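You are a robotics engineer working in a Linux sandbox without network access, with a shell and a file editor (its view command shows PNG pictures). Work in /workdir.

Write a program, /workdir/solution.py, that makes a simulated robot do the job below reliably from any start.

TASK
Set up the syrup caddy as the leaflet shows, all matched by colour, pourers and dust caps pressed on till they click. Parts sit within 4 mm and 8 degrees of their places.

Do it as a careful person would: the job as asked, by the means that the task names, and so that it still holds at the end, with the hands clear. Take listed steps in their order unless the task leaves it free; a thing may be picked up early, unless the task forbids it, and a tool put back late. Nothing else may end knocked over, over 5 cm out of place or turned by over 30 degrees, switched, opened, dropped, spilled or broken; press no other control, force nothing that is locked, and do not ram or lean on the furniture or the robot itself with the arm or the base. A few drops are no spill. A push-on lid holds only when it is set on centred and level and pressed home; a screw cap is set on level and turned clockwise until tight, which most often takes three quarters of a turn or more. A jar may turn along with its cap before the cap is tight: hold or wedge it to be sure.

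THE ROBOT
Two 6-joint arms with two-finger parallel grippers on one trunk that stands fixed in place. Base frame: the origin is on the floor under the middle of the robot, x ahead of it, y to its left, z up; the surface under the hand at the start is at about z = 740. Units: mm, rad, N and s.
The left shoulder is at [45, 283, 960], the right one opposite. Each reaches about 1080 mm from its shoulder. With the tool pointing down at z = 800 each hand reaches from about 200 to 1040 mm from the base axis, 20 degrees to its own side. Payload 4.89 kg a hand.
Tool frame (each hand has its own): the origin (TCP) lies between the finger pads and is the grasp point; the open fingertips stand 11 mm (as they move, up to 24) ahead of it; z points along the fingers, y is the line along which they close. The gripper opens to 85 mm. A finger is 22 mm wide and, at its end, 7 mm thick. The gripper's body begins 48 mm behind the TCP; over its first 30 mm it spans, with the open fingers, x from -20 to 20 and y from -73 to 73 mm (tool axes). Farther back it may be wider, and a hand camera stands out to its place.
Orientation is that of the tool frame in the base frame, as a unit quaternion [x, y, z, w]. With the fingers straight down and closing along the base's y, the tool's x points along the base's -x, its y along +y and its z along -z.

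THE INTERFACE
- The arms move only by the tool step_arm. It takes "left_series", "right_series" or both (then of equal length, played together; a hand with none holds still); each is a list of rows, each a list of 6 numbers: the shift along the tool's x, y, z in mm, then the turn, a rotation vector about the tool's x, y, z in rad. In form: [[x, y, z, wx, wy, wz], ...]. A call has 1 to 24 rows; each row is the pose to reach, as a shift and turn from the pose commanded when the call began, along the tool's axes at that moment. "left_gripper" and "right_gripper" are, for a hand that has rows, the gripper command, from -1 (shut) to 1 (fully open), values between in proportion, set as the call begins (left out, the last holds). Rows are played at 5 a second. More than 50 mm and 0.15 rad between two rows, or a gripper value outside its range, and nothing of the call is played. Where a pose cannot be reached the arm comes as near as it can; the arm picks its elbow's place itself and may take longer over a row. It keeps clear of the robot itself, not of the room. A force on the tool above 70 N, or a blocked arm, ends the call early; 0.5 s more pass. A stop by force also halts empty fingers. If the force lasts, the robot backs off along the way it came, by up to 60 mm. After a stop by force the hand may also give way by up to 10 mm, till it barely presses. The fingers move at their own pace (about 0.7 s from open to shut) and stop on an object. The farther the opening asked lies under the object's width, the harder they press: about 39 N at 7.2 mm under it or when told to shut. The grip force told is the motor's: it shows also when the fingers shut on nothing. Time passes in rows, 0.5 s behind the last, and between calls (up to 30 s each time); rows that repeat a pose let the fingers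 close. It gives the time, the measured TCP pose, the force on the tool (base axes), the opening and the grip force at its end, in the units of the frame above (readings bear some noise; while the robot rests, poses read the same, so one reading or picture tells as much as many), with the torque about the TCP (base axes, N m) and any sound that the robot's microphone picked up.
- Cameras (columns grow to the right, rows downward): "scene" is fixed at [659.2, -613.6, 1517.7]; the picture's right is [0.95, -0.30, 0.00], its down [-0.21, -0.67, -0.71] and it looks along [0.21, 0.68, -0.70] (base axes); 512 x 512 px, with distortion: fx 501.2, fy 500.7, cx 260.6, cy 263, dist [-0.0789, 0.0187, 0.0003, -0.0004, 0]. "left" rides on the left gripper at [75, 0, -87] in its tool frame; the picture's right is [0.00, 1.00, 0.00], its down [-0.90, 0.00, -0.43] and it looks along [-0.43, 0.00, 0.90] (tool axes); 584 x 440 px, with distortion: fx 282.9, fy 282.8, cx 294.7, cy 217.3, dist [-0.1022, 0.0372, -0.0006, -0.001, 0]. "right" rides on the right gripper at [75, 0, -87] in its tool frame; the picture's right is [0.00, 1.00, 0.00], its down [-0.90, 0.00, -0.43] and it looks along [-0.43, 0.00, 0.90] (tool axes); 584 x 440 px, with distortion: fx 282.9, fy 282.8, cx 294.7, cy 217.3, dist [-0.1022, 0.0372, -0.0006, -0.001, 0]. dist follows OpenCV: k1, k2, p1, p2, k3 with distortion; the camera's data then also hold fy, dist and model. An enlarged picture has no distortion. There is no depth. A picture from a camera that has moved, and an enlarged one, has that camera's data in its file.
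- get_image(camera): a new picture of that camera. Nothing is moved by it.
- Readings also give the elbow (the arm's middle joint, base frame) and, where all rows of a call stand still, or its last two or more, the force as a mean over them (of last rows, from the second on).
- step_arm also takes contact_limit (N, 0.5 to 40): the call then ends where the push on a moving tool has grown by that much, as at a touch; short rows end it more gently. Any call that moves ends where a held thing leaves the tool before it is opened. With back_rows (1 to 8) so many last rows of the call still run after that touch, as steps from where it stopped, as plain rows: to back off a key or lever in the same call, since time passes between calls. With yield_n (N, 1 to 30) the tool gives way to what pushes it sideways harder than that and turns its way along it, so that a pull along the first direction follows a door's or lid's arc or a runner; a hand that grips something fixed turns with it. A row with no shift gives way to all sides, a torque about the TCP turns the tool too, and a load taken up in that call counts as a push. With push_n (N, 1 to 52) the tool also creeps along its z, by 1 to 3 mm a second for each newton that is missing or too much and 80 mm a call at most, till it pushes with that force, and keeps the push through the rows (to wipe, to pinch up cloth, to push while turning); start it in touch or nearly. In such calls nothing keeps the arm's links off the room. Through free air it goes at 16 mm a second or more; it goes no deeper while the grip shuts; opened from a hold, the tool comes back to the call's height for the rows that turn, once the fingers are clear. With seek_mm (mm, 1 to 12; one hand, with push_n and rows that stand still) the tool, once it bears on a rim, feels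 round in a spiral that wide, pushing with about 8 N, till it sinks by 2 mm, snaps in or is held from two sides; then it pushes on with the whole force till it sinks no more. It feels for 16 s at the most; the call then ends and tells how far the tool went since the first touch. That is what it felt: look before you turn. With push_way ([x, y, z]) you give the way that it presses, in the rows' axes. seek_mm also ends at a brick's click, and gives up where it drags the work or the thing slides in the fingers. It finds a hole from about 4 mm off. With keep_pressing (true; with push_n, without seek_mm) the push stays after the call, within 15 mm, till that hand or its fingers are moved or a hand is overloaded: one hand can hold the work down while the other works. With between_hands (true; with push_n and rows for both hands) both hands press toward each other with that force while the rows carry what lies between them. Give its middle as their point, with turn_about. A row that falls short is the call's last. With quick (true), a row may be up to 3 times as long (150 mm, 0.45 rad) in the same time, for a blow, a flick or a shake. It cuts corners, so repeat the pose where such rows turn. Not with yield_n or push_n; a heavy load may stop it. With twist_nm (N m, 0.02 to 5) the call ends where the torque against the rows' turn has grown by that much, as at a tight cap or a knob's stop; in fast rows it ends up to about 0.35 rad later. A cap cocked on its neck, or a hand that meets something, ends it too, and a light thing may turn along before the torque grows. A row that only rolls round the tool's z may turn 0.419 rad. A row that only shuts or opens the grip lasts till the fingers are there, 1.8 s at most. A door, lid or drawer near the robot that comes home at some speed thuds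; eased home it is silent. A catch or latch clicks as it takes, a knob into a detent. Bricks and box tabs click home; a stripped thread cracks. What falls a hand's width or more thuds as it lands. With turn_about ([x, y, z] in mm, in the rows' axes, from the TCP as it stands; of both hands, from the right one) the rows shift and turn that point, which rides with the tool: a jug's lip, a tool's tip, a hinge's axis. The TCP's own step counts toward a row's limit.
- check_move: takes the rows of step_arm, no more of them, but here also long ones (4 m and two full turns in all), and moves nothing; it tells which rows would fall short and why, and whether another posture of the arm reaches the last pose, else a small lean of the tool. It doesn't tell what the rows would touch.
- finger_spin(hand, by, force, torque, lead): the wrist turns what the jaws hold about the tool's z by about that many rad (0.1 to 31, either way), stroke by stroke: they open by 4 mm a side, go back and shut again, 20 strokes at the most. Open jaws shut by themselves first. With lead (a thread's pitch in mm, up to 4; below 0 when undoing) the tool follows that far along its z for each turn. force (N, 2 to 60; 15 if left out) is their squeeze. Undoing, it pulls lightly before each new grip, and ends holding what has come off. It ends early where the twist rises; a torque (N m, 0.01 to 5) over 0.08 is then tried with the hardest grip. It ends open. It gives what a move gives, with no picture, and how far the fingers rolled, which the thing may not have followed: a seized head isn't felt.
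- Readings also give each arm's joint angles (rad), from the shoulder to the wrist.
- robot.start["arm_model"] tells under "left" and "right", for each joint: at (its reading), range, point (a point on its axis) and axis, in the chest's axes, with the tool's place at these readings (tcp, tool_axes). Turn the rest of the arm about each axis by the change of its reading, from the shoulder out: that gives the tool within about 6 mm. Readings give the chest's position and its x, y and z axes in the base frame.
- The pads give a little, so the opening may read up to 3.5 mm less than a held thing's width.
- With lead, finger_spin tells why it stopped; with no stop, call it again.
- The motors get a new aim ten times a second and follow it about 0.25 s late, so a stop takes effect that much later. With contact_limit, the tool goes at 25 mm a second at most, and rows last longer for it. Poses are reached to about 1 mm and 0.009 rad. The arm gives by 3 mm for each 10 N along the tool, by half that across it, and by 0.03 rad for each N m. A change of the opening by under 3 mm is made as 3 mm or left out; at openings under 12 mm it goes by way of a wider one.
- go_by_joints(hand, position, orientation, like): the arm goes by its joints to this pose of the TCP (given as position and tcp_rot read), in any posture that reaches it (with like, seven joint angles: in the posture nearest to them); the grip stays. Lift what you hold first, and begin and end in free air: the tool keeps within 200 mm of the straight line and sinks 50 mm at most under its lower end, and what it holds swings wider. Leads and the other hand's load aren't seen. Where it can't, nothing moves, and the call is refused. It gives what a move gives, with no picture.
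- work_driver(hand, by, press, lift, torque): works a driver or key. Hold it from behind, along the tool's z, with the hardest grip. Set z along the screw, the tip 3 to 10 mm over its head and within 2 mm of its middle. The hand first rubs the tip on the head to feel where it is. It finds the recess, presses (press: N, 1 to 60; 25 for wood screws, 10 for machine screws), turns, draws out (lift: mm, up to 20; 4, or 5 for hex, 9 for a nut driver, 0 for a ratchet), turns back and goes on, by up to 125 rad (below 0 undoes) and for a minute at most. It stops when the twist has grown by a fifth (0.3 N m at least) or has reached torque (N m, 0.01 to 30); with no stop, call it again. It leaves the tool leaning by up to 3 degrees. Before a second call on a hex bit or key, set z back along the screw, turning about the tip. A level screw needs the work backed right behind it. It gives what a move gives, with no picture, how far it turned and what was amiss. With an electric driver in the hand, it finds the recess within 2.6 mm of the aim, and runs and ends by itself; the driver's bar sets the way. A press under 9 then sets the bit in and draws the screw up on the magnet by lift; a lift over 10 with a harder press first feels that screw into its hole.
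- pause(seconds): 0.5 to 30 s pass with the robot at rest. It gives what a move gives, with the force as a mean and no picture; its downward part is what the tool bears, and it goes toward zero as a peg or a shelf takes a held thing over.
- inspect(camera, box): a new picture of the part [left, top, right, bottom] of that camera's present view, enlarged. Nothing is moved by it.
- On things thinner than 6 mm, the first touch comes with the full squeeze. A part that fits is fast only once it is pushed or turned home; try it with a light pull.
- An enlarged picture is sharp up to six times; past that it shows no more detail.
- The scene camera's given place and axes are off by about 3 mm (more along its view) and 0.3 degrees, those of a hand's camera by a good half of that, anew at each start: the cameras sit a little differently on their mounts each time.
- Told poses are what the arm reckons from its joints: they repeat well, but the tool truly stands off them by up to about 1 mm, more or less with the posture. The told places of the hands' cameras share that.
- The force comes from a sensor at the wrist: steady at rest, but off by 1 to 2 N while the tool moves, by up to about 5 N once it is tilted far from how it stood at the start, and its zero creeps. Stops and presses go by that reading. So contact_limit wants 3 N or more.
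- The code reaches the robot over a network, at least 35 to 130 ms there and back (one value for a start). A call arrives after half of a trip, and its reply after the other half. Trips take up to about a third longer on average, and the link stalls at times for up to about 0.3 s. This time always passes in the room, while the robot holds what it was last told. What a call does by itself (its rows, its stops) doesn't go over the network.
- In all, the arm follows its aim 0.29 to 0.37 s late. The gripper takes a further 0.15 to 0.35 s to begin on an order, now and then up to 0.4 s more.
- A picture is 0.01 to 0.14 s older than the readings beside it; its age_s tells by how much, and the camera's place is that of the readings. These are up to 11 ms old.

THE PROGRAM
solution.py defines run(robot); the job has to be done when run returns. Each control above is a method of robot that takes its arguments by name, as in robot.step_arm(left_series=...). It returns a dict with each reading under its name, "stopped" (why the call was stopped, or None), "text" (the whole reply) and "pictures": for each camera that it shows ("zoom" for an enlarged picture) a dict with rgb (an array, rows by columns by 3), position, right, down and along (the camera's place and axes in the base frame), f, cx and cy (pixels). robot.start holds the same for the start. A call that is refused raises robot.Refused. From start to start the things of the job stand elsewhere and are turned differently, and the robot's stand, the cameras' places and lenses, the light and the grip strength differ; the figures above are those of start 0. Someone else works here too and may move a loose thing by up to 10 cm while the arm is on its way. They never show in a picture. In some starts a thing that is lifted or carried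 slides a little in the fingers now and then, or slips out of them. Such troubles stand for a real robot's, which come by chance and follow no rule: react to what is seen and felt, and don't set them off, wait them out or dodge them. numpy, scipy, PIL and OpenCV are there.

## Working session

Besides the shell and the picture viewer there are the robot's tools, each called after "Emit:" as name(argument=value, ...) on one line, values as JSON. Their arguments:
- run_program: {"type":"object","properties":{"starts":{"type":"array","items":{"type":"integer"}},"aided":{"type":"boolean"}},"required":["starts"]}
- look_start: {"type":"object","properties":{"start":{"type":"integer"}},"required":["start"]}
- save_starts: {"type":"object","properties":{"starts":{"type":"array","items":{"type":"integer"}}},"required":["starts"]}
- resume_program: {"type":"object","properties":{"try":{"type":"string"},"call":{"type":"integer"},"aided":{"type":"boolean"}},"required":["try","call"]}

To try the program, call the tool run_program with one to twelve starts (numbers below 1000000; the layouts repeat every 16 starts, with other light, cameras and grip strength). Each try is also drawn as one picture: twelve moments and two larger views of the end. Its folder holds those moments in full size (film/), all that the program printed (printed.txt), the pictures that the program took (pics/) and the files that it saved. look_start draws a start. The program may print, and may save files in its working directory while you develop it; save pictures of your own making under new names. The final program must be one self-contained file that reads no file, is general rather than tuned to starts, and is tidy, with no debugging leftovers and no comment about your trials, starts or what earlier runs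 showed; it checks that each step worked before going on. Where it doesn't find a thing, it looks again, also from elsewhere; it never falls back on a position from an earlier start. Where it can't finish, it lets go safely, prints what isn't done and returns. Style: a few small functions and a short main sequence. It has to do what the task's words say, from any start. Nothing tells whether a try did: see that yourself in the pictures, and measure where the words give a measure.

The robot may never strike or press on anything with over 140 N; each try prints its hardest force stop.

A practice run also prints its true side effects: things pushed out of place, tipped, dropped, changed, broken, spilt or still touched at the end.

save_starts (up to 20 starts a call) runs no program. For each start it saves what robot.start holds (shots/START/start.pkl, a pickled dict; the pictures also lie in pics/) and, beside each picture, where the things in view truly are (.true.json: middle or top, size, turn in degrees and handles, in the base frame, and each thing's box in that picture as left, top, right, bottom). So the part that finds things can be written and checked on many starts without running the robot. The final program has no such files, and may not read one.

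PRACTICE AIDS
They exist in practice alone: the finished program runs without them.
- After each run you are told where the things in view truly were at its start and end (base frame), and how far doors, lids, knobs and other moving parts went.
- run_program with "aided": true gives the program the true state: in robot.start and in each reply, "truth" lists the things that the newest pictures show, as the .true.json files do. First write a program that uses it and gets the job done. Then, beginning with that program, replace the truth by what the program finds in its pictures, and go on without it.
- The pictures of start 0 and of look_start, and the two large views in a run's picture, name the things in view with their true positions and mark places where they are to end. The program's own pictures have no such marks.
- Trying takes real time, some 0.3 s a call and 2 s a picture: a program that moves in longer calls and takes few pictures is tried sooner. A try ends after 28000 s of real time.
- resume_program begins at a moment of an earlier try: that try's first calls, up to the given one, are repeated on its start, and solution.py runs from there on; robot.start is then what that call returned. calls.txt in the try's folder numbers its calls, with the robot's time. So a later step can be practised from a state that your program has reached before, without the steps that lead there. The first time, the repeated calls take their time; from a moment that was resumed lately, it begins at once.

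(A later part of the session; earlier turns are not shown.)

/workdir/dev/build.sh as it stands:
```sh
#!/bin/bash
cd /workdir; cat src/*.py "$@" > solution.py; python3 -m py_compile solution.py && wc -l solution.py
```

```bash
cd /workdir && cat src/d_hand.py src/e_plan.py
```

```text
# ---------------------------------------------------------------- the arms

SHOULDER = np.array([60.0, 420.0, 960.0])
CAMERA, CAMERA_PITCH = np.array([75.0, 0.0, -87.0]), 25.5
PAD_HALF, WIDE_OPEN, FINGER_ROOM = 11.0, 85.0, 16.0
TRAVEL_HEIGHT, CARRY_PACE = 975.0, 15.0

# Postures of the left hand; the right one mirrors them.
PARKED = (420, 420, 1130, 60, 25)
LOOKOUTS = [(650, 150, 1090, 0, 40), (620, 330, 1090, 28, 35), (830, 150, 1130, 5, 25)]


def attitude(heading, tilt):
    return turned(heading * UP) @ turned([0, -tilt, 0]) @ np.diag([1.0, -1.0, -1.0])


def pose_of(posture):
    return posture[:3], attitude(*posture[3:])


def raised(posture, by):
    return posture + np.r_[by * UP, 0, 0]


def viewpoint(point, heading, tilt, distance, above):
    """The posture from which the hand's camera sees a point this many degrees above the picture's middle."""
    sight = turned([0, above - CAMERA_PITCH, 0]) @ UP
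    return np.r_[point - attitude(heading, tilt) @ (CAMERA + distance * sight), heading, tilt]


def finger_tip(width):
    """How far the fingertips stand ahead of the TCP."""
    return np.sqrt(57.5 ** 2 - (width / 2 - 5.5) ** 2) - 33


def hand_points(width):
    """Points on the fingers, the gripper and its camera, in tool axes."""
    gap = width / 2
    layers = [(11, gap, gap + 8, finger_tip(width)), (11, gap, gap + 12, 10), (13, gap, gap + 17, -3),
              (14, gap, gap + 26, -14), (16, gap, gap + 33, -25), (20, gap, gap + 38, -38), (20, 0, 70, -50),
              (20, 0, 73, -65), (38, 0, 45, -80), (42, 0, 45, -110), (42, 0, 45, -140), (45, 0, 45, -180)]
    points = [box((-x, 0, x), np.outer((-1, 1), np.linspace(inner, outer, 4)).ravel(), [z]) for x, inner, outer, z in layers]
    return np.vstack(points + [CAMERA + box((-20, 20), (-22, 0, 22), (-25, 5))])


def finger_solids(width):
    """What the gripper hides from its own camera, in tool axes."""
    gap, tip = width / 2 + 0.5, finger_tip(width)
    finger = [box((-12, 12), (gap, gap + 14), (-30, tip + 1)), box((-15, 15), (gap, gap + 34), (-50, tip - 40))]
    return finger + [solid * (1, -1, 1) for solid in finger] + [box((-21, 21), (-75, 75), (-78, -48))]


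def wrist_of(side, pose):
    """The wrist's middle, and how far outward the arm's plane swings."""
    wrist = pose[0] - 242 * pose[1][:, 2]
    x, y, _ = wrist * (1, side, 1) - SHOULDER
    return wrist, np.degrees(np.arctan2(y, x) + np.arcsin(min(134 / np.hypot(x, y), 1)))


def arm_ease(side, posture):
    """1 where the arm takes this posture with room to spare, 0 at one of its limits, less beyond."""
    pose = _, R = pose_of(posture)
    wrist, swing = wrist_of(side, pose)
    outward = level(side * (swing + 90))
    axis = unit(np.cross(R[:, 2], side * outward))
    forearm_end = wrist - 100 * axis + 134 * outward
    reach = 817 - np.linalg.norm(forearm_end * (1, side, 1) - SHOULDER)
    roll = np.degrees(np.arccos(np.clip(axis @ R[:, 0], -1, 1)))
    if (side * posture[3] - swing) % 360 > 215:
        roll = -roll
    fold = abs(R[:, 2] @ outward)
    over_table = max(forearm_end[2] - TABLE, TABLE_FRONT - max(forearm_end[0], wrist[0] - 100 * axis[0])) - 50
    return min(1, reach / 30, (roll - 6) / 8, (13 - swing) / 6, (0.8 - fold) / 0.08, over_table / 15)


def unwound(side, posture):
    """The posture with its heading counted so that no turn between two of them crosses the wrist's end stop."""
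    return np.r_[posture[:3], side * ((side * posture[3] + 100) % 360 - 100), posture[4]]


class Hand:
    def __init__(self, robot, name):
        self.robot, self.name, self.side = robot, name, 1 if name == "left" else -1
        self.mount = np.zeros(6)
        self.part = self.held = self.held_width = None  # what it holds, and that thing's pose in tool axes
        self.heard = ""
        self.note(robot.start)
        self.first_pose, self.first_view = self.pose, View(robot.start["pictures"][name], self.mount)

    def note(self, reply):
        p, R = np.array(reply[self.name + "_position"]), Rotation.from_quat(reply[self.name + "_tcp_rot"]).as_matrix()
        self.pose = p, R
        self.posture = np.r_[p, heading_of(R[:, 1]) + 90, np.degrees(np.arctan2(R[2, 0], -R[2, 2]))]
        self.width = reply[self.name + "_grip_width"]
        self.heard += reply.get("heard") or ""

    @property
    def load_pose(self):
        return placed(self.pose, self.held[0]), self.pose[1] @ self.held[1]

    def own(self, posture):
        return np.multiply(posture, (1.0, self.side, 1, self.side, 1))

    def play(self, poses, width=None, **options):
        """One call of step_arm; gives the reason if it was stopped."""
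        p, R = self.pose
        options[self.name + "_series"] = [np.r_[(to - p) @ R, Rotation.from_matrix(R.T @ axes).as_rotvec()].tolist()
                                          for to, axes in poses]
        if width is not None:
            options[self.name + "_gripper"] = float(2 * min(width / WIDE_OPEN, 1) - 1)
        reply = self.robot.step_arm(**options)
        self.note(reply)
        if self.part and (self.width < self.held_width - 5 or "left the tool" in (reply["stopped"] or "")):
            raise Setback("it slipped in the fingers")
        return reply["stopped"]

    def follow(self, postures, pace=38.0, **options):
        """Moves through these postures by at most pace mm a row; tells whether a contact_limit ended the move."""
        corners = [unwound(self.side, posture) for posture in (self.posture, *postures)]
        poses = []
        for start, end in zip(corners, corners[1:]):
            rows = int(max(np.linalg.norm((end - start)[:3]) / pace, np.linalg.norm((end - start)[3:]) / 7)) + 1
            poses += [pose_of(posture) for posture in np.linspace(start, end, rows + 1)[1:]]
        for chunk in np.array_split(np.arange(len(poses)), (len(poses) + 22) // 23):
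            rows = [poses[i] for i in (*chunk, chunk[-1])]
            stopped = self.play(rows, **options)
            if stopped and "contact_limit" in options:
                return True
            if stopped or np.linalg.norm(self.pose[0] - rows[-1][0]) > 10:
                raise Setback(f"the {self.name} arm didn't get there")
        return False

    def travel(self, posture, width=None):
        """Moves the empty hand up, over everything and down."""
        if self.posture[2] < TRAVEL_HEIGHT - 10:
            self.follow([raised(self.posture, TRAVEL_HEIGHT - self.posture[2])], 25)
        if np.linalg.norm(self.posture - posture) > 3:
            self.follow([raised(posture, max(TRAVEL_HEIGHT - posture[2], 0))] * 2, width=width)
        if posture[2] < TRAVEL_HEIGHT:
            self.follow([posture], 25)

    def lower(self, posture):
        """Goes gently to the posture, or till it touches; gives the height that is left."""
        self.follow([posture], 4, contact_limit=5)
        return self.posture[2] - posture[2]

    def press(self, force, **options):
        self.play([self.pose] * 10, push_n=force, push_way=(-UP @ self.pose[1]).tolist(), **options)

    def set_fingers(self, width):
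        self.play([self.pose] * 3, width)

    def let_go(self):
        self.part = None
        self.set_fingers(self.held_width + FINGER_ROOM)

    def view(self, picture):
        return View(picture, self.mount).without([placed(self.pose, solid) for solid in finger_solids(self.width)])

    def look(self):
        return self.view(self.robot.get_image(camera=self.name)["pictures"][self.name])

    def zoom(self, points):
        """An enlarged view of these points, with no more than six pixels to the millimetre."""
        points = placed(self.first_pose, (points.reshape(-1, 3) - self.pose[0]) @ self.pose[1])
        pixels, size = self.first_view.project(points), np.array(self.first_view.free.shape[::-1])
        part = max(*(np.ptp(pixels, axis=0) + 30) / size, self.first_view.scale(points.mean(0)) / 6)
        half = size / 2 * np.clip(part, 1 / 6, 0.9)
        middle = np.clip((pixels.min(0) + pixels.max(0)) / 2, half, size - half)
        reply = self.robot.inspect(camera=self.name, box=[int(edge) for edge in np.r_[middle - half, middle + half]])
        return self.view(reply["pictures"]["zoom"])


# ---------------------------------------------------------------- planning

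HEADINGS = np.arange(-21.0, 100.0, 3.0)
UPRIGHT_TILTS, TILT_RANGE = (28, 34, 40, 46, 52), (-35, 65)


class Obstacles:
    """The heights of what stands on the table, grown by several margins."""
    MARGINS = (0, 2.5, 5, 7.5, 10, 12.5, 35)

    def __init__(self, heights):
        discs = [cv2.getStructuringElement(cv2.MORPH_ELLIPSE, (2 * round(m / CELL) + 1,) * 2) for m in self.MARGINS]
        self.grown = {m: cv2.dilate(heights, disc) + m for m, disc in zip(self.MARGINS, discs)}

    def rise(self, points, margin):
        """How much higher each set of points must be to keep this margin."""
        return (self.grown[margin][cell_of(points)] - points[..., 2]).max(-1)

    def ease(self, side, posture, points):
        """As arm_ease, but the hand must also get down to the posture with room round these points of it."""
        points = placed(pose_of(posture), points)
        room = sum(self.rise(points, margin) < 0 for margin in self.MARGINS[:-1]) / 5 - 0.2
        from_above = arm_ease(side, raised(posture, max(TRAVEL_HEIGHT - posture[2], 45)))
        return min(arm_ease(side, posture), from_above + 0.2, room)

    def free_spot(self, near):
        room = CELL * cv2.distanceTransform(np.uint8(self.grown[0] < TABLE), cv2.DIST_L2, 5)
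        merit = np.minimum(room, 90) - 0.25 * np.linalg.norm(TABLE_GRID - near, axis=-1)
        return np.r_[TABLE_GRID.reshape(-1, 2)[np.where(TABLE_GRID[..., 0] > 690, merit, -np.inf).argmax()], TABLE]


@dataclass
class Move:
    ease: float
    hand: Hand
    pick: np.ndarray
    place: np.ndarray


def grip_on(kind, pose, heading, tilt):
    """The posture that grips a part, the part's width between the fingers, and its pose in tool axes."""
    R = attitude(heading, tilt)
    if is_upright(pose):
        width = kind.width
        p = placed(pose, kind.grip * UP) - R @ (-PAD_HALF, 0, finger_tip(width))
    else:
        end_to_end = abs(R[:, 1] @ pose[1][:, 2]) > 0.7
        width, middle = (kind.height, kind.height / 2) if end_to_end else (2 * kind.radius_at(kind.waist), kind.waist)
        p = placed(pose, middle * UP) - R[:, 2] * (finger_tip(width) - 10)
        corners = placed((p, R), box((-PAD_HALF, PAD_HALF), [0], [finger_tip(width)]))
        p[2] += max(TABLE + 2.5 - corners[:, 2].min(), 0)
    return np.r_[p, heading, tilt], width, ((pose[0] - p) @ R, R.T @ pose[1])


def posture_for(kind, held, spot, heading, tilt):
    """The posture that brings a held part's waist over the spot and its lowest point to the spot's height."""
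    R = attitude(heading, tilt)
    waist, surface = placed(held, kind.waist * UP) @ R.T, placed(held, kind.rings) @ R.T
    return np.r_[spot[:2] - waist[:2], spot[2] - surface[..., 2].min(), heading, tilt]


def grips_to_try(part, stand):
    """Rows of (headings at the pick or None for any, tilt at the pick, tilt at the place)."""
    lean, heading = lean_of(part.pose), heading_of(part.pose[1][:, 2])
    tilts = range(TILT_RANGE[0], 56, 5)
    if lean < 20:
        return [(None, tilt, tilt) for tilt in UPRIGHT_TILTS]
    if lean > 160:
        rows = [] if stand else [(None, tilt, tilt - 90) for tilt in tilts]
    elif stand:
        rows = [([heading], tilt, tilt + lean) for tilt in tilts]
    else:
        turns = (0, 180) if part.kind.height + FINGER_ROOM > WIDE_OPEN else (0, 90, 180, 270)
        rows = [([heading + turn], tilt, tilt) for turn in turns for tilt in tilts[::2]]
    return [row for row in rows if TILT_RANGE[0] <= row[2] <= TILT_RANGE[1]]


def plan_move(hands, part, spot, obstacles, turn=None, stand=True):
    """The easiest way to grip a part and bring it to the spot, turned about as asked and upright if stand is set."""
    best, best_merit = Move(-np.inf, None, None, None), -np.inf
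    for hand, (headings, tilt, last_tilt) in product(hands, grips_to_try(part, stand)):
        grips = [grip_on(part.kind, part.pose, heading, tilt) for heading in headings or hand.side * HEADINGS]
        _, width, held = grips[0]
        picks = np.array([grip[0] for grip in grips])
        places = np.array([posture_for(part.kind, held, spot, heading, last_tilt) for heading in hand.side * HEADINGS])
        points = hand_points(width + FINGER_ROOM)
        at_pick, at_place = (np.array([obstacles.ease(hand.side, q, points) for q in qs]) for qs in (picks, places))
        ease = np.minimum(at_pick[:, None], at_place)
        merit = ease + 0.05 * (at_pick[:, None] + at_place) - 0.004 * abs(last_tilt - 40)
        merit -= 0.001 * (np.abs(hand.side * picks[:, 3:4] - 20) * (headings is None) + np.abs(HEADINGS - 10))
        if turn is not None:
            short = turn - (places[:, 3] - picks[:, 3:4])
            merit = 0.2 * merit - 0.02 * np.maximum(np.abs(short), 1.5) - 10 * np.maximum(0.4 - ease, 0)
        i, j = np.unravel_index(merit.argmax(), merit.shape)
        if merit[i, j] > best_merit:
            heading = places[j, 3] + (0 if turn is None else np.clip(short[i, j], -2, 2))
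            best_merit = merit[i, j]
            best = Move(ease[i, j], hand, picks[i], posture_for(part.kind, held, spot, heading, last_tilt))
    return best


def plan_route(hand, goal, obstacles):
    """A low way for a loaded hand to the goal, round what stands on the table or else over it."""
    start, goal = unwound(hand.side, hand.posture), unwound(hand.side, goal)
    points = np.vstack([hand_points(hand.held_width), placed(hand.held, hand.part.kind.rings).reshape(-1, 3)])
    steps = np.linspace(start, goal, 100)
    offsets = np.array([points @ attitude(*step[3:]).T for step in steps])
    floor = TABLE + 14 - offsets[..., 2].min(1)

    def by_way_of(via):
        corners = np.array([start[:2], via, goal[:2]])
        along = np.r_[0, np.cumsum(np.linalg.norm(np.diff(corners, axis=0), axis=1) + 1e-6)]
        way = np.c_[np.array([np.interp(np.linspace(0, along[-1], len(steps)), along, c) for c in corners.T]).T, floor]
        rise, wide_rise = (np.maximum(obstacles.rise(way[:, None] + offsets, margin), 0) for margin in (10, 35))
        way[:, 2] += rise
        return along[-1] * np.mean(1 + 0.04 * rise + 0.01 * wide_rise), along[-1], np.c_[way, steps[:, 3:]]

    middle = (start[:2] + goal[:2]) / 2
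    vias = [via for via in middle + box(range(-240, 121, 40), range(-280, 281, 40)) if via[0] > TABLE_FRONT + 110]
    ways = sorted(map(by_way_of, [middle] + vias), key=lambda way: way[0])
    _, length, way = next((way for way in ways if min(arm_ease(hand.side, q) for q in way[2][::4]) > 0), ways[0])
    rows = int(max(length / CARRY_PACE, np.linalg.norm((goal - start)[3:]) / 6)) + 2
    way[:, 2] = maximum_filter1d(way[:, 2], 2 * (len(way) // (rows - 1)) + 3)
    return way[np.linspace(0, len(way) - 1, rows).round().astype(int)]
```

```bash
cd /workdir && cat src/f_scene.py
```

```text
# ---------------------------------------------------------------- what is where

MOST_STEPS = 12


class Scene:
    """The two hands, and what they have seen of the things on the table."""

    def __init__(self, robot):
        self.hands = [Hand(robot, "left"), Hand(robot, "right")]
        self.parts = {(kind, colour): Part(kind, colour) for kind in (BOTTLE, CAP, POURER) for colour in COLOURS}
        self.caddy = self.well_colours = self.leaflet = self.rack = None

    def base_of(self, part):
        """The part that this one goes on."""
        return None if part.kind is BOTTLE else self.parts[KINDS[KINDS.index(part.kind) - 1], part.colour]

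    def seat_of(self, part):
        """Where the part's foot belongs."""
        if part.kind is BOTTLE:
            return placed(self.caddy, np.array([WELL_X, WELL_ROW[self.well_colours.index(part.colour)], -WELL_DEPTH]))
        return self.base_of(part).pose[0] + part.kind.seat * UP

    def is_at_seat(self, part):
        return is_upright(part.pose) and np.linalg.norm(part.pose[0] - self.seat_of(part)) < 5

    def others(self, part):
        """The standing or lying parts but for this one."""
        return [other for other in self.parts.values() if other.pose and other is not part]

    def obstacles(self, part=None, seating=False):
        """What the hand has to keep clear of; when seating, that is not the part's own bottle, nor the rack under it."""
        heights = np.float32(np.maximum((TABLE + 100) * self.leaflet, RACK_TOP * self.rack))
        if seating and is_upright(part.pose):
            heights[self.rack] = 0
        on_caddy = (np.abs((TABLE_GRID - self.caddy[0][:2]) @ self.caddy[1][:2, :2]) < CADDY_HALF).all(-1)
        heights[on_caddy] = TABLE + CADDY_HEIGHT
        for other in self.others(part):
            if not (seating and other.done and other.colour == part.colour):
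                for h in np.linspace(0, other.kind.height, 25):
                    middle, radius = placed(other.pose, h * UP), other.kind.radius_at(h)
                    disc = cell_of(middle[:2] + DISC * radius)
                    heights[disc] = np.maximum(heights[disc], middle[2] + radius * np.hypot(*other.pose[1][:2, 2]) + 2)
        return Obstacles(heights)

    def zoom_on(self, hand, part, pose):
        """An enlarged view of a part at this pose, without what is in front of it."""
        def distance(kind, pose):
            return np.linalg.norm(placed(pose, kind.waist * UP) - view.p)

        view = hand.zoom(placed(pose, part.kind.rings))
        things = [(other.kind, other.pose) for other in self.others(part)]
        things += [(hand.part.kind, hand.load_pose)] if hand.part else []
        return view.without([solid for thing in things if distance(*thing) < distance(part.kind, pose)
                             for solid in solids_of(*thing)])

    def without_others(self, views, part=None):
        solids = [solid for other in self.others(part) for solid in solids_of(other.kind, other.pose)]
        return [view.without(solids) for view in views]

    def use(self, hand):
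        """Parks the other hand to make room for this one."""
        for other in self.hands:
            if other is not hand:
                other.travel(other.own(PARKED))
        return hand

    def look_round(self, lookout):
        for hand in sorted(self.hands, key=lambda hand: hand.side * hand.posture[1]):
            hand.travel(hand.own(lookout), WIDE_OPEN)
        return [hand.look() for hand in self.hands]

    def calibrate(self, lookout):
        """Finds the caddy, measures by it how each hand's camera sits on its mount, and reads the colour tags."""
        self.caddy, share = find_caddy(self.look_round(lookout))
        if share < BORNE_OUT:
            raise Setback("the caddy isn't in sight")
        for hand in self.hands:
            hand.mount = np.zeros(6)
        all_views = []
        for hand, view in [(hand, hand.look()) for hand in self.hands][::-1]:
            self.use(hand)
            views = [view]
            for heading, tilt, distance in ((8, 30, 310), (8, 60, 430), (40, 45, 340)):
                postures = [viewpoint(self.caddy[0], hand.side * (heading - less), tilt, distance, 12) for less in (0, 15)]
                for posture in [posture for posture in postures if arm_ease(hand.side, posture) > 0.3][:1]:
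                    hand.travel(posture)
                    views.append(hand.look())
            hand.mount, self.caddy, share = fit_mount(views, self.caddy)
            if share < 0.7:
                raise Setback("the views of the caddy don't agree")
            all_views += views
        self.well_colours = read_tags(all_views, self.caddy)

    def survey(self):
        """Looks whether things are still where they were and finds those that aren't, from elsewhere if need be."""
        for lookout in LOOKOUTS:
            views = self.look_round(lookout)
            self.track_caddy(views)
            if lookout is LOOKOUTS[0]:
                self.map_table(views)
            tags = placed(self.caddy, box((TAG_X - 9, TAG_X + 9), (-150, 150), [0]))
            views = [view.without([tags]) for view in views]
            for part in self.others(None):
                if likeness(self.without_others(views, part), part, part.pose, 0.6) < (0.2 if part.done else 0.4):
                    part.pose, part.done = None, False
            for part in [part for part in self.parts.values() if part.steps < MOST_STEPS] * 2:
                part.pose = part.pose or self.find(views, part)
            if all(part.pose or part.steps >= MOST_STEPS for part in self.parts.values()):
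                return

    def track_caddy(self, views):
        views = self.without_others(views)
        caddy, share = fit_pose(views, caddy_edges, self.caddy, (5, 5, 0, 0, 0, 2), (6, 3, 1.5))
        if share < 0.7:
            caddy, share = max((caddy, share), find_caddy(views), key=lambda fit: fit[1])
        if share > 0.5:
            for part in self.others(None):
                if part.done:
                    part.pose = placed(caddy, (part.pose[0] - self.caddy[0]) @ self.caddy[1]), part.pose[1]
            self.caddy = caddy

    def map_table(self, views):
        views = [view.without([placed(self.caddy, 1.05 * CADDY_BODY)]) for view in views]
        self.leaflet = footprint([from_above(view, view.white, TABLE) for view in views])
        beech = [from_above(view, view.mask(*BEECH) * (1 - view.colours["yellow"]), RACK_TOP) for view in views]
        self.rack = np.any([footprint([seen]) for seen in beech], 0)
        self.leaflet &= cv2.dilate(np.uint8(self.rack), np.ones((13, 13))) == 0

    def find(self, views, part):
        """A part's pose, guessed from its colour and borne out by its outline in an enlarged picture, or None."""
        views = self.without_others(views, part)
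        guesses = guess_poses(views, part, np.pad(~self.leaflet[1:-1, 1:-1], 1))
        if part.kind is BOTTLE or self.base_of(part).done:
            seated = self.seat_of(part), np.eye(3)
            guesses.append((likeness(views, part, seated) + 0.2, seated))
        best, best_share = None, 0.5
        for merit, guess in sorted(guesses, key=lambda guess: -guess[0])[:5]:
            if merit > 0.3 and best_share < 0.65:
                hand, _ = max(zip(self.hands, views),
                              key=lambda pair: np.prod(overlap(pair[1], part, guess)) * pair[1].scale(guess[0]))
                pose, share = fit_stance(self.zoom_on(hand, part, guess), part.kind, guess)
                if share > best_share:
                    best, best_share = pose, share
        return best

    def label_turn(self, bottle):
        """By how much a standing bottle has to turn for its label to face the way of the tags."""
        front = heading_of(self.caddy[1][:, 0])
        obstacles, views, label = self.obstacles(), [], None
        for hand, aside in product(self.hands, (45, 30, 65, 10, -10)):
            posture = viewpoint(bottle.pose[0] + 56 * UP, front + hand.side * aside, 50, 340, 22)
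            if obstacles.ease(hand.side, posture, hand_points(WIDE_OPEN)) > 0.3:
                self.use(hand).travel(posture, WIDE_OPEN)
                view = self.zoom_on(hand, bottle, bottle.pose)
                pose, share = fit_part([view], BOTTLE, bottle.pose, (5, 5, 0.3, 0, 0, 0), (6, 2, 1))
                if share < BORNE_OUT:
                    bottle.pose = None
                    raise Setback("it isn't where it was seen")
                bottle.pose = pose
                views.append(view)
                label, doubt = read_label(views, pose)
                if doubt < 3.5:
                    break
        if label is None:
            raise Setback("its label can't be looked at")
        return wrap(front + 180 - label)
```

```bash
cd /workdir && cat src/g_job.py
```

```text
# ---------------------------------------------------------------- handling the parts

LABEL_TOLERANCE = 3.0
PRESS_FORCES = (24, 34, 44, 52)
HAND_OVER_SPOT = np.array([790.0, -30.0])


def pick_up(scene, part, move):
    """Goes over the part, measures it closely, comes down and grips it."""
    hand, kind, heading, tilt = scene.use(move.hand), part.kind, *move.pick[3:]
    expected, part.pose = part.pose, None
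    hover = kind.height - kind.grip + 18 if is_upright(expected) else 60
    hand.travel(raised(move.pick, hover), grip_on(kind, expected, heading, tilt)[1] + FINGER_ROOM)
    pose, share = fit_stance(scene.zoom_on(hand, part, expected), kind, expected)
    if share < BORNE_OUT:
        raise Setback("it isn't where it was seen")
    if pose[1][:, 2] @ expected[1][:, 2] < 0.93:
        part.pose = pose
        raise Setback("it doesn't lie as it seemed to")
    posture, width, _ = grip_on(kind, pose, heading + heading_of((pose[1] @ expected[1].T)[:, 0]), tilt)
    hand.follow([raised(posture, hover - 8)])
    if hand.lower(posture) > 4:
        raise Setback("the fingers met something on their way down")
    hand.set_fingers(0)
    p, R = hand.pose
    hand.held_width = hand.width
    if abs(hand.width + 1 - width) > 4:
        hand.let_go()
        raise Setback("the fingers didn't close on it")
    hand.part, hand.held, hand.heard = part, ((pose[0] - p) @ R, R.T @ pose[1]), ""


def straighten(hand):
    """Measures how the held part sits in the fingers; gives the tilt at which it stands upright."""
    kind, (p, R) = hand.part.kind, hand.load_pose
    view = hand.zoom(placed((p, R), kind.rings))
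    axes = turned(hand.posture[3] * UP)
    fits = []
    for swing, slide in product((0, -3, 3, -7, 7, -12, 12), (0, 4, 9)):
        leaning = turned(swing * axes[:, 1]) @ R
        guess = p + (kind.grip + 10) * (R - leaning)[:, 2] - slide * R[:, 2], leaning
        fits.append(fit_part([view], kind, guess, (5, 3, 4, 0.3, 3, 0), (5, 2, 1, 0.5, 0.3), axes))
        if fits[-1][1] > 0.72:
            break
    (p, R), share = max(fits, key=lambda fit: fit[1])
    if share > BORNE_OUT:
        hand.held = (p - hand.pose[0]) @ hand.pose[1], hand.pose[1].T @ R
    forward, _, up = hand.load_pose[1][:, 2] @ axes
    return hand.posture[4] + np.clip(np.degrees(np.arctan2(forward, up)), -15, 15)


def set_down(scene, hand, place):
    """Carries the held part to a free place on the table and leaves it there."""
    part = hand.part
    hand.follow(plan_route(hand, place, scene.obstacles(part)), CARRY_PACE + 1)
    if is_upright(hand.load_pose):
        spot = np.r_[placed(hand.load_pose, part.kind.waist * UP)[:2], TABLE]
        tilt = straighten(hand)
        place = posture_for(part.kind, hand.held, spot, place[3], tilt)
        hand.follow([raised(place, 8)], CARRY_PACE)
    hand.lower(raised(place, -2))
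    hand.let_go()


def measure_seat(scene, hand):
    """Where the held part's foot belongs, as this hand's camera sees it now."""
    base = scene.base_of(hand.part)
    if base:
        pose, share = fit_part([scene.zoom_on(hand, base, base.pose)], base.kind, base.pose, (5, 5, 0, 0, 0, 0), (6, 2, 1, 0.5))
    else:
        views = [hand.look(), hand.zoom(scene.seat_of(hand.part) + box((-60, 60), (-60, 60), [WELL_DEPTH]))]
        views = [view.without(solids_of(BOTTLE, hand.load_pose)) for view in scene.without_others(views)]
        pose, share = fit_pose(views, caddy_edges, scene.caddy, (5, 5, 0, 0, 0, 1), (6, 2, 1, 0.7))
    if share < BORNE_OUT:
        raise Setback("its seat isn't where it was seen")
    if base:
        base.pose = pose
    else:
        scene.caddy = pose
    return scene.seat_of(hand.part)


def insert(scene, hand, place):
    """Carries the held part to its seat and lowers it in, looking again each time that it meets the rim."""
    kind = hand.part.kind
    back = -85 * unit(level(place[3]) + scene.caddy[1][:, 0])
    look = raised(place, kind.entry + 14) + np.r_[back, 0, 0]
    hand.follow([*plan_route(hand, look, scene.obstacles(hand.part)), look], CARRY_PACE + 1)
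    for attempt in range(3):
        tilt = straighten(hand)
        place = posture_for(kind, hand.held, measure_seat(scene, hand), place[3], tilt)
        hand.follow([raised(place, kind.entry + 14)], CARRY_PACE)
        hand.follow([raised(place, kind.entry + 8)])
        hand.follow([raised(place, kind.entry + 4)])
        if hand.lower(raised(place, -1.5)) > kind.entry / 2 and attempt:
            hand.press(9, seek_mm=4)
        if hand.posture[2] - place[2] < kind.entry / 2:
            return
        hand.follow([raised(place, kind.entry + 14)] * 2 + [look], CARRY_PACE)
    raise Setback("it doesn't go into its seat")


def press_home(scene, hand):
    """Presses the held part down till it clicks, lets go and looks that it has stayed there."""
    part = hand.part
    for force in PRESS_FORCES:
        hand.press(force)
        if "snap" in hand.heard:
            part.clicked = True
            break
    hand.press(2)
    hand.let_go()
    hand.follow([raised(hand.posture, part.kind.height - part.kind.grip + 18)], CARRY_PACE)
    seated = scene.seat_of(part), np.eye(3)
    (p, R), share = fit_stance(scene.zoom_on(hand, part, seated), part.kind, seated)
    if share < BORNE_OUT:
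        raise Setback("it isn't on its seat")
    part.pose, part.done = (np.r_[p[:2], seated[0][2]], R), part.clicked
    if not part.done:
        raise Setback("it didn't click")


def turn_in_well(hand, heading):
    foot, start = hand.load_pose[0], hand.posture
    hand.follow([posture_for(BOTTLE, hand.held, foot + 2 * UP, step, start[4]) for step in np.linspace(start[3], heading, 8)])
    hand.lower(raised(hand.posture, -3))


def make_room(scene, part):
    """Stands a fallen part up; where that can't be done at once, brings it to an open spot first."""
    obstacles = scene.obstacles(part)
    spots = [obstacles.free_spot((700, np.clip(part.pose[0][1], -limit, limit))) for limit in (300, 50)]
    moves = []
    for stand, spot in product((True, False), spots):
        moves.append(plan_move(scene.hands, part, spot, obstacles, stand=stand))
        if moves[-1].ease > 0.15:
            break
    return max(moves, key=lambda move: move.ease)


def advance(scene, part):
    """Takes the next step that brings a part toward its place."""
    if not part.pose:
        raise Setback("it can't be found")
    turn = scene.label_turn(part) if part.kind is BOTTLE and is_upright(part.pose) else None
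    in_seat = scene.is_at_seat(part)
    if in_seat and (part.clicked or turn is not None and abs(turn) < LABEL_TOLERANCE):
        part.done = True
        return
    to_seat = is_upright(part.pose)
    if to_seat:
        obstacles = scene.obstacles(part, seating=True)
        move = plan_move(scene.hands, part, scene.seat_of(part), obstacles, turn)
        if move.ease < 0.3 and not in_seat and np.linalg.norm(part.pose[0][:2] - HAND_OVER_SPOT) > 100:
            spot = scene.obstacles(part).free_spot(HAND_OVER_SPOT)
            move, to_seat = plan_move(scene.hands, part, spot, obstacles), False
    else:
        move = make_room(scene, part)
    if move.ease < 0:
        raise Setback("no hand can get at it")
    hand = move.hand
    pick_up(scene, part, move)
    if not to_seat:
        return set_down(scene, hand, move.place)
    if not in_seat:
        insert(scene, hand, move.place)
    if part.kind is not BOTTLE:
        return press_home(scene, hand)
    if in_seat:
        turn_in_well(hand, move.place[3])
    hand.let_go()
    part.pose = scene.seat_of(part), np.eye(3)
    part.done = abs(scene.label_turn(part)) < LABEL_TOLERANCE and scene.is_at_seat(part)


def free_hand(scene, hand):
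    """Leaves the hand empty after a setback: what it holds goes down gently, on a free spot if it is still held well."""
    part, hand.part = hand.part, None
    if part and hand.width > hand.held_width - 5:
        obstacles = scene.obstacles(part)
        spot, points = obstacles.free_spot(hand.pose[0][:2] - (60, 0)), hand_points(hand.width + FINGER_ROOM)
        places = [posture_for(part.kind, hand.held, spot, heading, hand.posture[4]) for heading in hand.side * HEADINGS]
        with suppress(Setback):
            hand.travel(raised(max(places, key=lambda place: obstacles.ease(hand.side, place, points)), 20))
    if part and hand.width > 3:
        with suppress(Setback):
            hand.lower(raised(hand.posture, TABLE - hand.posture[2]))
        hand.let_go()


def next_part(scene):
    """Bottles come before pourers and pourers before caps; among them, the one nearest to the caddy."""
    def rank(part):
        return KINDS.index(part.kind), part.setbacks, np.linalg.norm(part.pose[0] - scene.caddy[0]) if part.pose else np.inf

    return min((part for part in scene.parts.values()
                if not part.done and part.steps < MOST_STEPS and (part.kind is BOTTLE or scene.base_of(part).done)),
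               key=rank, default=None)


def get_ready(scene):
    for hand in scene.hands:
        if abs(hand.posture[1]) > PARKED[1]:
            hand.follow([np.r_[hand.posture[0], hand.side * 250, PARKED[2], hand.posture[3:]]])
    for lookout in LOOKOUTS[:1] + LOOKOUTS:
        try:
            return scene.calibrate(lookout)
        except Setback as setback:
            print(setback)
    raise Setback("the caddy wasn't found")


def run(robot):
    scene = Scene(robot)
    try:
        get_ready(scene)
        scene.survey()
        while part := next_part(scene):
            part.steps += 1
            try:
                advance(scene, part)
            except (Setback, robot.Refused) as setback:
                print(f"{part}: {setback}")
                part.setbacks += 1
                for hand in scene.hands:
                    free_hand(scene, hand)
            with suppress(Setback, robot.Refused):
                scene.survey()
    except (Setback, robot.Refused) as setback:
        print(setback)
    left = [str(part) for part in scene.parts.values() if not part.done]
    print("Not done: " + ", ".join(left) if left else "The caddy is set up.")
```

```bash
cd /workdir && cat dev/wrap.py dev/ed.py dev/st.py dev/sf.py
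```

```text
# ================================================================ development wrapper
import re, time as _time, pickle as _pickle, traceback as _tb
np.set_printoptions(precision=1, suppress=True, linewidth=200)
_T, _LOG, _N, _last = {}, [], [0, 0.0], []
_NAMES = {"bottle": "syrup bottle", "pourer": "pourer", "dust cap": "dust cap"}
_out, _calls = open("dev.txt", "w"), open("moves.txt", "w")
def _say(*a):
    print(f"[{_N[0]} t={_N[1]:.0f}]", *a, file=_out, flush=True)
_print = print
def print(*a, **k):
    _print(*a, **k)
    if not k: _say("PRINT", *a)
def _note(r):
    if _N[0] > 900: raise RuntimeError("too many calls")
    t = r.get("truth", [])
    for x in (t.get("things", []) if isinstance(t, dict) else t): _T[x["name"]] = x
    _N[1] = r.get("time", _N[1])
class _Robot:
    def __init__(s, robot):
        s._r = robot; s.start = dict(robot.start); s.Refused = robot.Refused; _note(robot.start)
        if "arm_model" not in s.start or "left" not in s.start["pictures"] or "right" not in s.start["pictures"]:
            replies = [robot.get_image(camera=c) for c in ("left", "right")]
            s.start = dict(replies[0], **{k: v for k, v in robot.start.items() if k not in replies[0]}); s.start["pictures"] = {c: r["pictures"][c] for c, r in zip(("left", "right"), replies)}
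    def __getattr__(s, name):
        def call(**k):
            r = getattr(s._r, name)(**k); _N[0] += 1; _note(r)
            if r.get("stopped") or r.get("heard"): _say("   ", name, "stopped:", r.get("stopped"), "heard:", r.get("heard"))
            if name == "step_arm" and "out of reach" in r["text"]: _say("    TEXT", re.findall(".*out of reach.*", r["text"]))
            if name == "step_arm":
                h = "left" if "left_series" in k else "right"
                _print(_N[0], f"t={_N[1]:.1f}", h, len(k[h + "_series"]), {a: np.round(b, 2).tolist() for a, b in k.items() if "series" not in a}, np.round(k[h + "_series"][-1][:3], 1).tolist(), "->", r[h + "_position"], "F", r[h + "_ft_force"], "w", r[h + "_grip_width"], r.get("heard") or "", file=_calls, flush=True)
            return r
        return call
def _err(part, pose):
    t = _T.get(part.colour + " " + _NAMES[part.kind.name])
    if pose is None: return "None"
    c = placed(pose, part.kind.height / 2 * UP)
    return f"{c} lean {lean_of(pose):.1f}" + (f" err {c - t['centre']} yaw {t.get('yaw')}" if t else "")
def _wrap(owner, name, after=None, before=None):
    f = owner[name] if isinstance(owner, dict) else getattr(owner, name)
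    def g(*a, **k):
        if before: _say(name, before(*a, **k))
        t = _time.process_time(); r = f(*a, **k)
        if after: _say(name, after(r, *a, **k), f"({_time.process_time() - t:.1f}s)")
        return r
    owner.__setitem__(name, g) if isinstance(owner, dict) else setattr(owner, name, g)
_G = globals()
_wrap(_G, "find_caddy", lambda r, *a: f"{r[0][0]} {heading_of(r[0][1][:, 0]):.2f} share {r[1]:.2f}")
_wrap(_G, "fit_mount", lambda r, *a: f"{np.round(r[0], 2).tolist()} {r[1][0]} {heading_of(r[1][1][:, 0]):.2f} share {r[2]:.2f} true {_T.get('marble syrup caddy', {}).get('centre')} {_T.get('marble syrup caddy', {}).get('yaw')}")
_wrap(_G, "read_tags", lambda r, *a: r)
_wrap(_G, "read_label", lambda r, *a: f"{r[0]:.1f} doubt {r[1]:.1f}")
_wrap(Scene, "find", lambda r, s, v, part: f"{part} {_err(part, r)}")
_wrap(Scene, "survey", lambda r, s: "")
_wrap(Scene, "label_turn", lambda r, s, b: f"{b} {r:.1f} {_err(b, b.pose)} caddy {_T.get('marble syrup caddy', {}).get('yaw')}")
_wrap(_G, "plan_move", lambda r, h, part, spot, *a, **k: f"{part} to {spot} ease {r.ease:.2f} {r.hand and r.hand.name} {r.pick} {r.place}")
_wrap(_G, "plan_route", lambda r, *a: f"{len(r)} rows, z {r[:, 2].min():.0f}..{r[:, 2].max():.0f}")
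_wrap(_G, "pick_up", lambda r, s, part, m: f"{part} w {m.hand.width} {_err(part, m.hand.load_pose)}")
_wrap(_G, "straighten", lambda r, h: f"{r:.2f} from {h.posture[4]:.2f} {_err(h.part, h.load_pose)}")
_wrap(_G, "measure_seat", lambda r, s, h: f"{r}")
_wrap(Hand, "lower", lambda r, h, q: f"left {r:.1f}")
_wrap(Hand, "press", lambda r, h, f, **k: f"{f} {k} z {h.pose[0]}")
_wrap(_G, "advance", lambda r, s, part: f"{part} done {part.done} {_err(part, part.pose)}", lambda s, part: f"---- {part}")
for _n in ("set_down", "insert", "press_home", "turn_in_well", "free_hand"): _wrap(_G, _n, before=lambda *a: "")
_fit_pose, _fit_stance, _quiet = fit_pose, fit_stance, [0]
def _small(v):
    return dict(p=v.p, R=v.R, lens=v.lens, dist=v.dist, jpg=cv2.imencode(".jpg", np.uint8(v.rgb), [1, 95])[1], free=cv2.imencode(".png", np.uint8(v.free))[1])
def fit_part(views, kind, pose, spread, reaches, axes=np.eye(3)):
    r = fit_pose(views, lambda eye: part_edges(kind, eye), pose, spread, reaches, kind.waist, axes)
    if not _quiet[0]:
        _say(f"   fit#{len(_LOG)} {kind.name} moved {r[0][0] - pose[0]} lean {lean_of(r[0]):.1f} share {r[1]:.2f}")
        _LOG.append(dict(tag="fit", call=_N[0], view=_small(views[0]), kind=kind.name, guess=pose, fit=r, T=dict(_T)))
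    return r
def fit_stance(view, kind, guess):
    views = [view]; _quiet[0] = 1; r = _fit_stance(view, kind, guess); _quiet[0] = 0
    _say(f"   stance#{len(_LOG)} {kind.name} moved {r[0][0] - guess[0]} lean {lean_of(r[0]):.1f} share {r[1]:.2f}")
    _LOG.append(dict(tag="stance", call=_N[0], view=_small(views[0]), kind=kind.name, guess=guess, fit=r, T=dict(_T)))
    return r
_map_table = Scene.map_table
_likeness = likeness
def likeness(views, part, pose, unseen=0.0):
    r = _likeness(views, part, pose, unseen)
    if unseen and r < 0.45: _say(f"   likeness {part} done {part.done} {r:.2f} {_err(part, pose)}")
    return r
def _map(s, views):
    _map_table(s, views)
    _LOG.append(dict(tag="map", call=_N[0], views=[_small(v) for v in views], caddy=s.caddy, leaflet=np.packbits(s.leaflet), rack=np.packbits(s.rack), T=dict(_T),
                     parts={(p.kind.name, p.colour): (p.pose, p.done) for p in s.parts.values()}, wells=s.well_colours))
Scene.map_table = _map
_run = run
def run(robot):
    try:
        _run(_Robot(robot))
    except Exception:
        _print(_tb.format_exc()); _say(_tb.format_exc())
    _say("end, cpu", _time.process_time())
    _pickle.dump(_LOG, open("log.pkl", "wb"))

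_follow = Hand.follow
def _f(s, postures, *a, **k):
    q = s.posture
    try: return _follow(s, postures, *a, **k)
    except Setback:
        _say("FOLLOW", s.name, "from", q, "to", postures[-1], "ended", s.posture, "ease", arm_ease(s.side, q), arm_ease(s.side, postures[-1]))
        if _STOP: raise RuntimeError
        raise
Hand.follow = _f
_STOP = False
def sub(f,*pairs):
    s=open('/workdir/src/'+f).read()
    for a,b in zip(pairs[::2],pairs[1::2]):
        assert s.count(a)==1,(f,s.count(a),a)
        s=s.replace(a,b)
    open('/workdir/src/'+f,'w').write(s)
def func(f,name,new):
    """replace a def (top level or method) by new text"""
    import re
    s=open('/workdir/src/'+f).read()
    m=re.search(r'^( *)def '+name+r'\(',s,re.M);ind=m.group(1)
    e=re.search(r'\n\n+(?= {0,%d}\S)|\n*\Z'%len(ind),s[m.start():])
    open('/workdir/src/'+f,'w').write(s[:m.start()]+new.strip('\n')+s[m.start()+e.start():])
import sys,re,glob,collections,numpy as np
C=collections.defaultdict(list)
for f in sorted(sum((glob.glob(f'/workdir/runs/{int(r):03d}_start*/dev.txt') for r in sys.argv[1:]),[])):
    L=open(f).read().split('\n');tag=f.split('/')[-2]
    for i,l in enumerate(L):
        m=re.search(r'(fit|stance)#(\d+) (.*) moved .* share ([\d.]+)',l)
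        if m:
            nxt=next(x for x in L[i:] if not re.search('fit#|stance#|stopped:',x));ctx=nxt.split('] ')[1].split()[0]
            if ctx=='lower': ctx='hover'
            if ctx=='straighten':
                j=i
                if 'fit#' in L[i-1]: continue
                sh=[]
                while 'fit#' in L[j]: sh.append(float(L[j].split()[-1]));j+=1
                C[ctx+' first',m[3]].append((float(m[4]),tag,m[2]));C[ctx+' best',m[3]].append((max(sh),tag,int(m[2])+int(np.argmax(sh))));continue
            C[ctx,m[3]].append((float(m[4]),tag,m[2]))
for k,v in sorted(C.items()):
    v.sort();print(k,len(v),'median %.2f'%v[len(v)//2][0],' '.join(f'{a:.2f}@{b[1:].replace("_start","/")}#{c}' for a,b,c in v[:5]))
exec(open('/workdir/dev/lib.py').read())
ims=[]
for a in sys.argv[1:]:
    r,rest=a.split('/');s,i=rest.split('#');ims.append(showfit(rlog(int(r),int(s))[int(i)],a))
cols=min(len(ims),3 if len(ims)<7 else 4)
sheet(ims,cols,{1:1.5,2:1,3:.75,4:.6}[cols])
```

```bash
cd /workdir && dev/build.sh
```

```text
1188 solution.py
```

Emit:
run_program(starts=[28,29,30,31])

```text
start 28: the program ran to its end; ended at 756 s after 441 calls; force stops 0; side effects: none; picture: runs/020_start28/film.png
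truly, at the start (base frame, mm): marble syrup caddy middle [888.0, 139.0, 757.0], turned -85.0 degrees; purple syrup bottle middle [767.0, 301.0, 799.0], turned -105.0 degrees; red syrup bottle middle [950.0, 464.0, 799.0], turned -65.0 degrees; blue syrup bottle middle [916.0, 374.0, 799.0], turned -86.0 degrees; yellow syrup bottle middle [826.0, 463.0, 799.0], turned -95.0 degrees; purple pourer middle [965.0, -234.0, 776.0], turned -91.0 degrees; purple dust cap middle [802.0, -79.0, 759.0], turned -86.0 degrees; red pourer middle [967.0, -118.0, 776.0], turned -91.0 degrees; red dust cap middle [770.0, -159.0, 759.0], turned -118.0 degrees; blue pourer middle [964.0, -292.0, 776.0], turned -91.0 degrees; blue dust cap middle [745.0, -34.0, 759.0], turned -71.0 degrees; yellow pourer middle [966.0, -176.0, 776.0], turned -91.0 degrees; yellow dust cap middle [870.0, -133.0, 759.0], turned -69.0 degrees; beech pourer rest middle [965.0, -205.0, 751.0], turned -91.0 degrees
truly, at the end (base frame, mm): marble syrup caddy middle [888.0, 139.0, 757.0], turned -85.0 degrees; purple syrup bottle middle [883.0, 260.0, 809.0], turned -84.0 degrees; red syrup bottle middle [891.0, 179.0, 809.0], turned -86.0 degrees; blue syrup bottle middle [898.0, 100.0, 809.0], turned -84.0 degrees; yellow syrup bottle middle [905.0, 20.0, 809.0], turned -84.0 degrees; purple pourer middle [1025.0, 303.0, 754.0], turned -72.0 degrees; purple dust cap middle [802.0, -79.0, 759.0], turned -86.0 degrees; red pourer middle [891.0, 179.0, 882.0], turned -59.0 degrees; red dust cap middle [891.0, 179.0, 901.0], turned -130.0 degrees; blue pourer middle [898.0, 100.0, 882.0], turned -76.0 degrees; blue dust cap middle [898.0, 100.0, 901.0], turned -83.0 degrees; yellow pourer middle [905.0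, 20.0, 882.0], turned -52.0 degrees; yellow dust cap middle [905.0, 20.0, 901.0], turned -57.0 degrees
the yellow bottle: it slipped in the fingers
the purple pourer: it slipped in the fingers
the purple pourer: no hand can get at it
the purple pourer: no hand can get at it
the purple pourer: no hand can get at it
the purple pourer: no hand can get at it
the purple pourer: no hand can get at it
the purple pourer: no hand can get at it
the purple pourer: no hand can get at it
the purple pourer: no hand can get at it
the purple pourer: no hand can get at it
the purple pourer: no hand can get at it
the purple pourer: no hand can get at it
Not done: the purple dust cap, the purple pourer

start 29: the program ran to its end; ended at 683 s after 371 calls; force stops 0; side effects: none; picture: runs/020_start29/film.png
truly, at the start (base frame, mm): marble syrup caddy middle [891.0, 129.0, 757.0], turned -81.0 degrees; purple syrup bottle middle [766.0, 321.0, 799.0], turned -89.0 degrees; red syrup bottle middle [948.0, 473.0, 799.0], turned -77.0 degrees; blue syrup bottle middle [992.0, 353.0, 799.0], turned -64.0 degrees; yellow syrup bottle middle [843.0, 446.0, 799.0], turned -54.0 degrees; purple pourer middle [927.0, -216.0, 776.0], turned -103.0 degrees; purple dust cap middle [777.0, -143.0, 759.0], turned -88.0 degrees; red pourer middle [953.0, -103.0, 776.0], turned -103.0 degrees; red dust cap middle [854.0, -175.0, 759.0], turned -96.0 degrees; blue pourer middle [914.0, -272.0, 776.0], turned -103.0 degrees; blue dust cap middle [757.0, -36.0, 759.0], turned -90.0 degrees; yellow pourer middle [940.0, -159.0, 776.0], turned -103.0 degrees; yellow dust cap middle [785.0, -216.0, 759.0], turned -68.0 degrees; beech pourer rest middle [933.0, -188.0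, 751.0], turned -103.0 degrees
truly, at the end (base frame, mm): marble syrup caddy middle [891.0, 129.0, 757.0], turned -81.0 degrees; purple syrup bottle middle [879.0, 249.0, 809.0], turned -81.0 degrees; red syrup bottle middle [890.0, 170.0, 809.0], turned -82.0 degrees; blue syrup bottle middle [902.0, 90.0, 809.0], turned -81.0 degrees; yellow syrup bottle middle [914.0, 11.0, 809.0], turned -80.0 degrees; purple pourer middle [879.0, 249.0, 882.0], turned -65.0 degrees; purple dust cap middle [879.0, 249.0, 901.0], turned -96.0 degrees; red pourer middle [890.0, 170.0, 882.0], turned -88.0 degrees; red dust cap middle [890.0, 170.0, 901.0], turned -87.0 degrees; blue pourer middle [902.0, 90.0, 882.0], turned -88.0 degrees; blue dust cap middle [902.0, 90.0, 901.0], turned -102.0 degrees; yellow pourer middle [914.0, 11.0, 882.0], turned -55.0 degrees; yellow dust cap middle [914.0, 11.0, 901.0], turned -56.0 degrees; beech pourer rest middle [934.0, -186.0, 751.0], turned -103.0 degrees
The caddy is set up.

start 30: the program ran to its end; ended at 746 s after 393 calls; force stops 0; side effects: none; picture: runs/020_start30/film.png
truly, at the start (base frame, mm): marble syrup caddy middle [919.0, 144.0, 757.0], turned -87.0 degrees; purple syrup bottle middle [800.0, 260.0, 799.0], turned -125.0 degrees; red syrup bottle middle [1051.0, 418.0, 799.0], turned -101.0 degrees; blue syrup bottle middle [925.0, 369.0, 799.0], turned -101.0 degrees; yellow syrup bottle middle [824.0, 411.0, 799.0], turned -70.0 degrees; purple pourer middle [935.0, -232.0, 776.0], turned -87.0 degrees; purple dust cap middle [733.0, -127.0, 759.0], turned -81.0 degrees; red pourer middle [930.0, -116.0, 776.0], turned -87.0 degrees; red dust cap middle [814.0, -252.0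, 759.0], turned -95.0 degrees; blue pourer middle [938.0, -290.0, 776.0], turned -87.0 degrees; blue dust cap middle [806.0, -23.0, 759.0], turned -103.0 degrees; yellow pourer middle [932.0, -174.0, 776.0], turned -87.0 degrees; yellow dust cap middle [833.0, -159.0, 759.0], turned -103.0 degrees
truly, at the end (base frame, mm): marble syrup caddy middle [919.0, 144.0, 757.0], turned -87.0 degrees; purple syrup bottle middle [918.0, 264.0, 809.0], turned -85.0 degrees; red syrup bottle middle [923.0, 184.0, 809.0], turned -86.0 degrees; blue syrup bottle middle [928.0, 105.0, 809.0], turned -86.0 degrees; yellow syrup bottle middle [931.0, 25.0, 809.0], turned -88.0 degrees; purple pourer middle [918.0, 264.0, 882.0], turned -55.0 degrees; purple dust cap middle [918.0, 264.0, 901.0], turned -93.0 degrees; red pourer middle [923.0, 184.0, 882.0], turned -71.0 degrees; red dust cap middle [923.0, 184.0, 901.0], turned -66.0 degrees; blue pourer middle [928.0, 105.0, 882.0], turned -60.0 degrees; blue dust cap middle [928.0, 105.0, 901.0], turned -114.0 degrees; yellow pourer middle [931.0, 25.0, 882.0], turned -48.0 degrees; yellow dust cap middle [931.0, 25.0, 901.0], turned -91.0 degrees; beech pourer rest middle [934.0, -203.0, 751.0], turned -87.0 degrees
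The caddy is set up.

start 31: the program ran to its end; ended at 694 s after 377 calls; force stops 0; side effects: none; picture: runs/020_start31/film.png
truly, at the start (base frame, mm): marble syrup caddy middle [862.0, 138.0, 757.0], turned -76.0 degrees; purple syrup bottle middle [873.0, 360.0, 799.0], turned -64.0 degrees; red syrup bottle middle [1022.0, 442.0, 799.0], turned -58.0 degrees; blue syrup bottle middle [1034.0, 315.0, 799.0], turned -94.0 degrees; yellow syrup bottle middle [872.0, 472.0, 799.0], turned -102.0 degrees; purple pourer middle [936.0, -247.0, 776.0], turned -79.0 degrees; purple dust cap middle [773.0, -150.0, 759.0], turned -96.0 degrees; red pourer middle [913.0, -133.0, 776.0], turned -79.0 degrees; red dust cap middle [803.0, -278.0, 759.0], turned -102.0 degrees; blue pourer middle [947.0, -304.0, 776.0], turned -79.0 degrees; blue dust cap middle [789.0, -78.0, 759.0], turned -76.0 degrees; yellow pourer middle [924.0, -190.0, 776.0], turned -79.0 degrees; yellow dust cap middle [754.0, -230.0, 759.0], turned -94.0 degrees
truly, at the end (base frame, mm): marble syrup caddy middle [862.0, 138.0, 757.0], turned -76.0 degrees; purple syrup bottle middle [838.0, 257.0, 809.0], turned -77.0 degrees; red syrup bottle middle [857.0, 179.0, 809.0], turned -77.0 degrees; blue syrup bottle middle [879.0, 101.0, 809.0], turned -77.0 degrees; yellow syrup bottle middle [897.0, 23.0, 809.0], turned -76.0 degrees; purple pourer middle [838.0, 257.0, 882.0], turned -31.0 degrees; purple dust cap middle [838.0, 257.0, 901.0], turned -95.0 degrees; red pourer middle [857.0, 179.0, 882.0], turned -28.0 degrees; red dust cap middle [857.0, 179.0, 901.0], turned -76.0 degrees; blue pourer middle [879.0, 101.0, 882.0], turned -58.0 degrees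; blue dust cap middle [879.0, 101.0, 901.0], turned -66.0 degrees; yellow pourer middle [897.0, 23.0, 882.0], turned -52.0 degrees; yellow dust cap middle [897.0, 23.0, 901.0], turned -81.0 degrees; beech pourer rest middle [930.0, -218.0, 751.0], turned -79.0 degrees
The caddy is set up.
```

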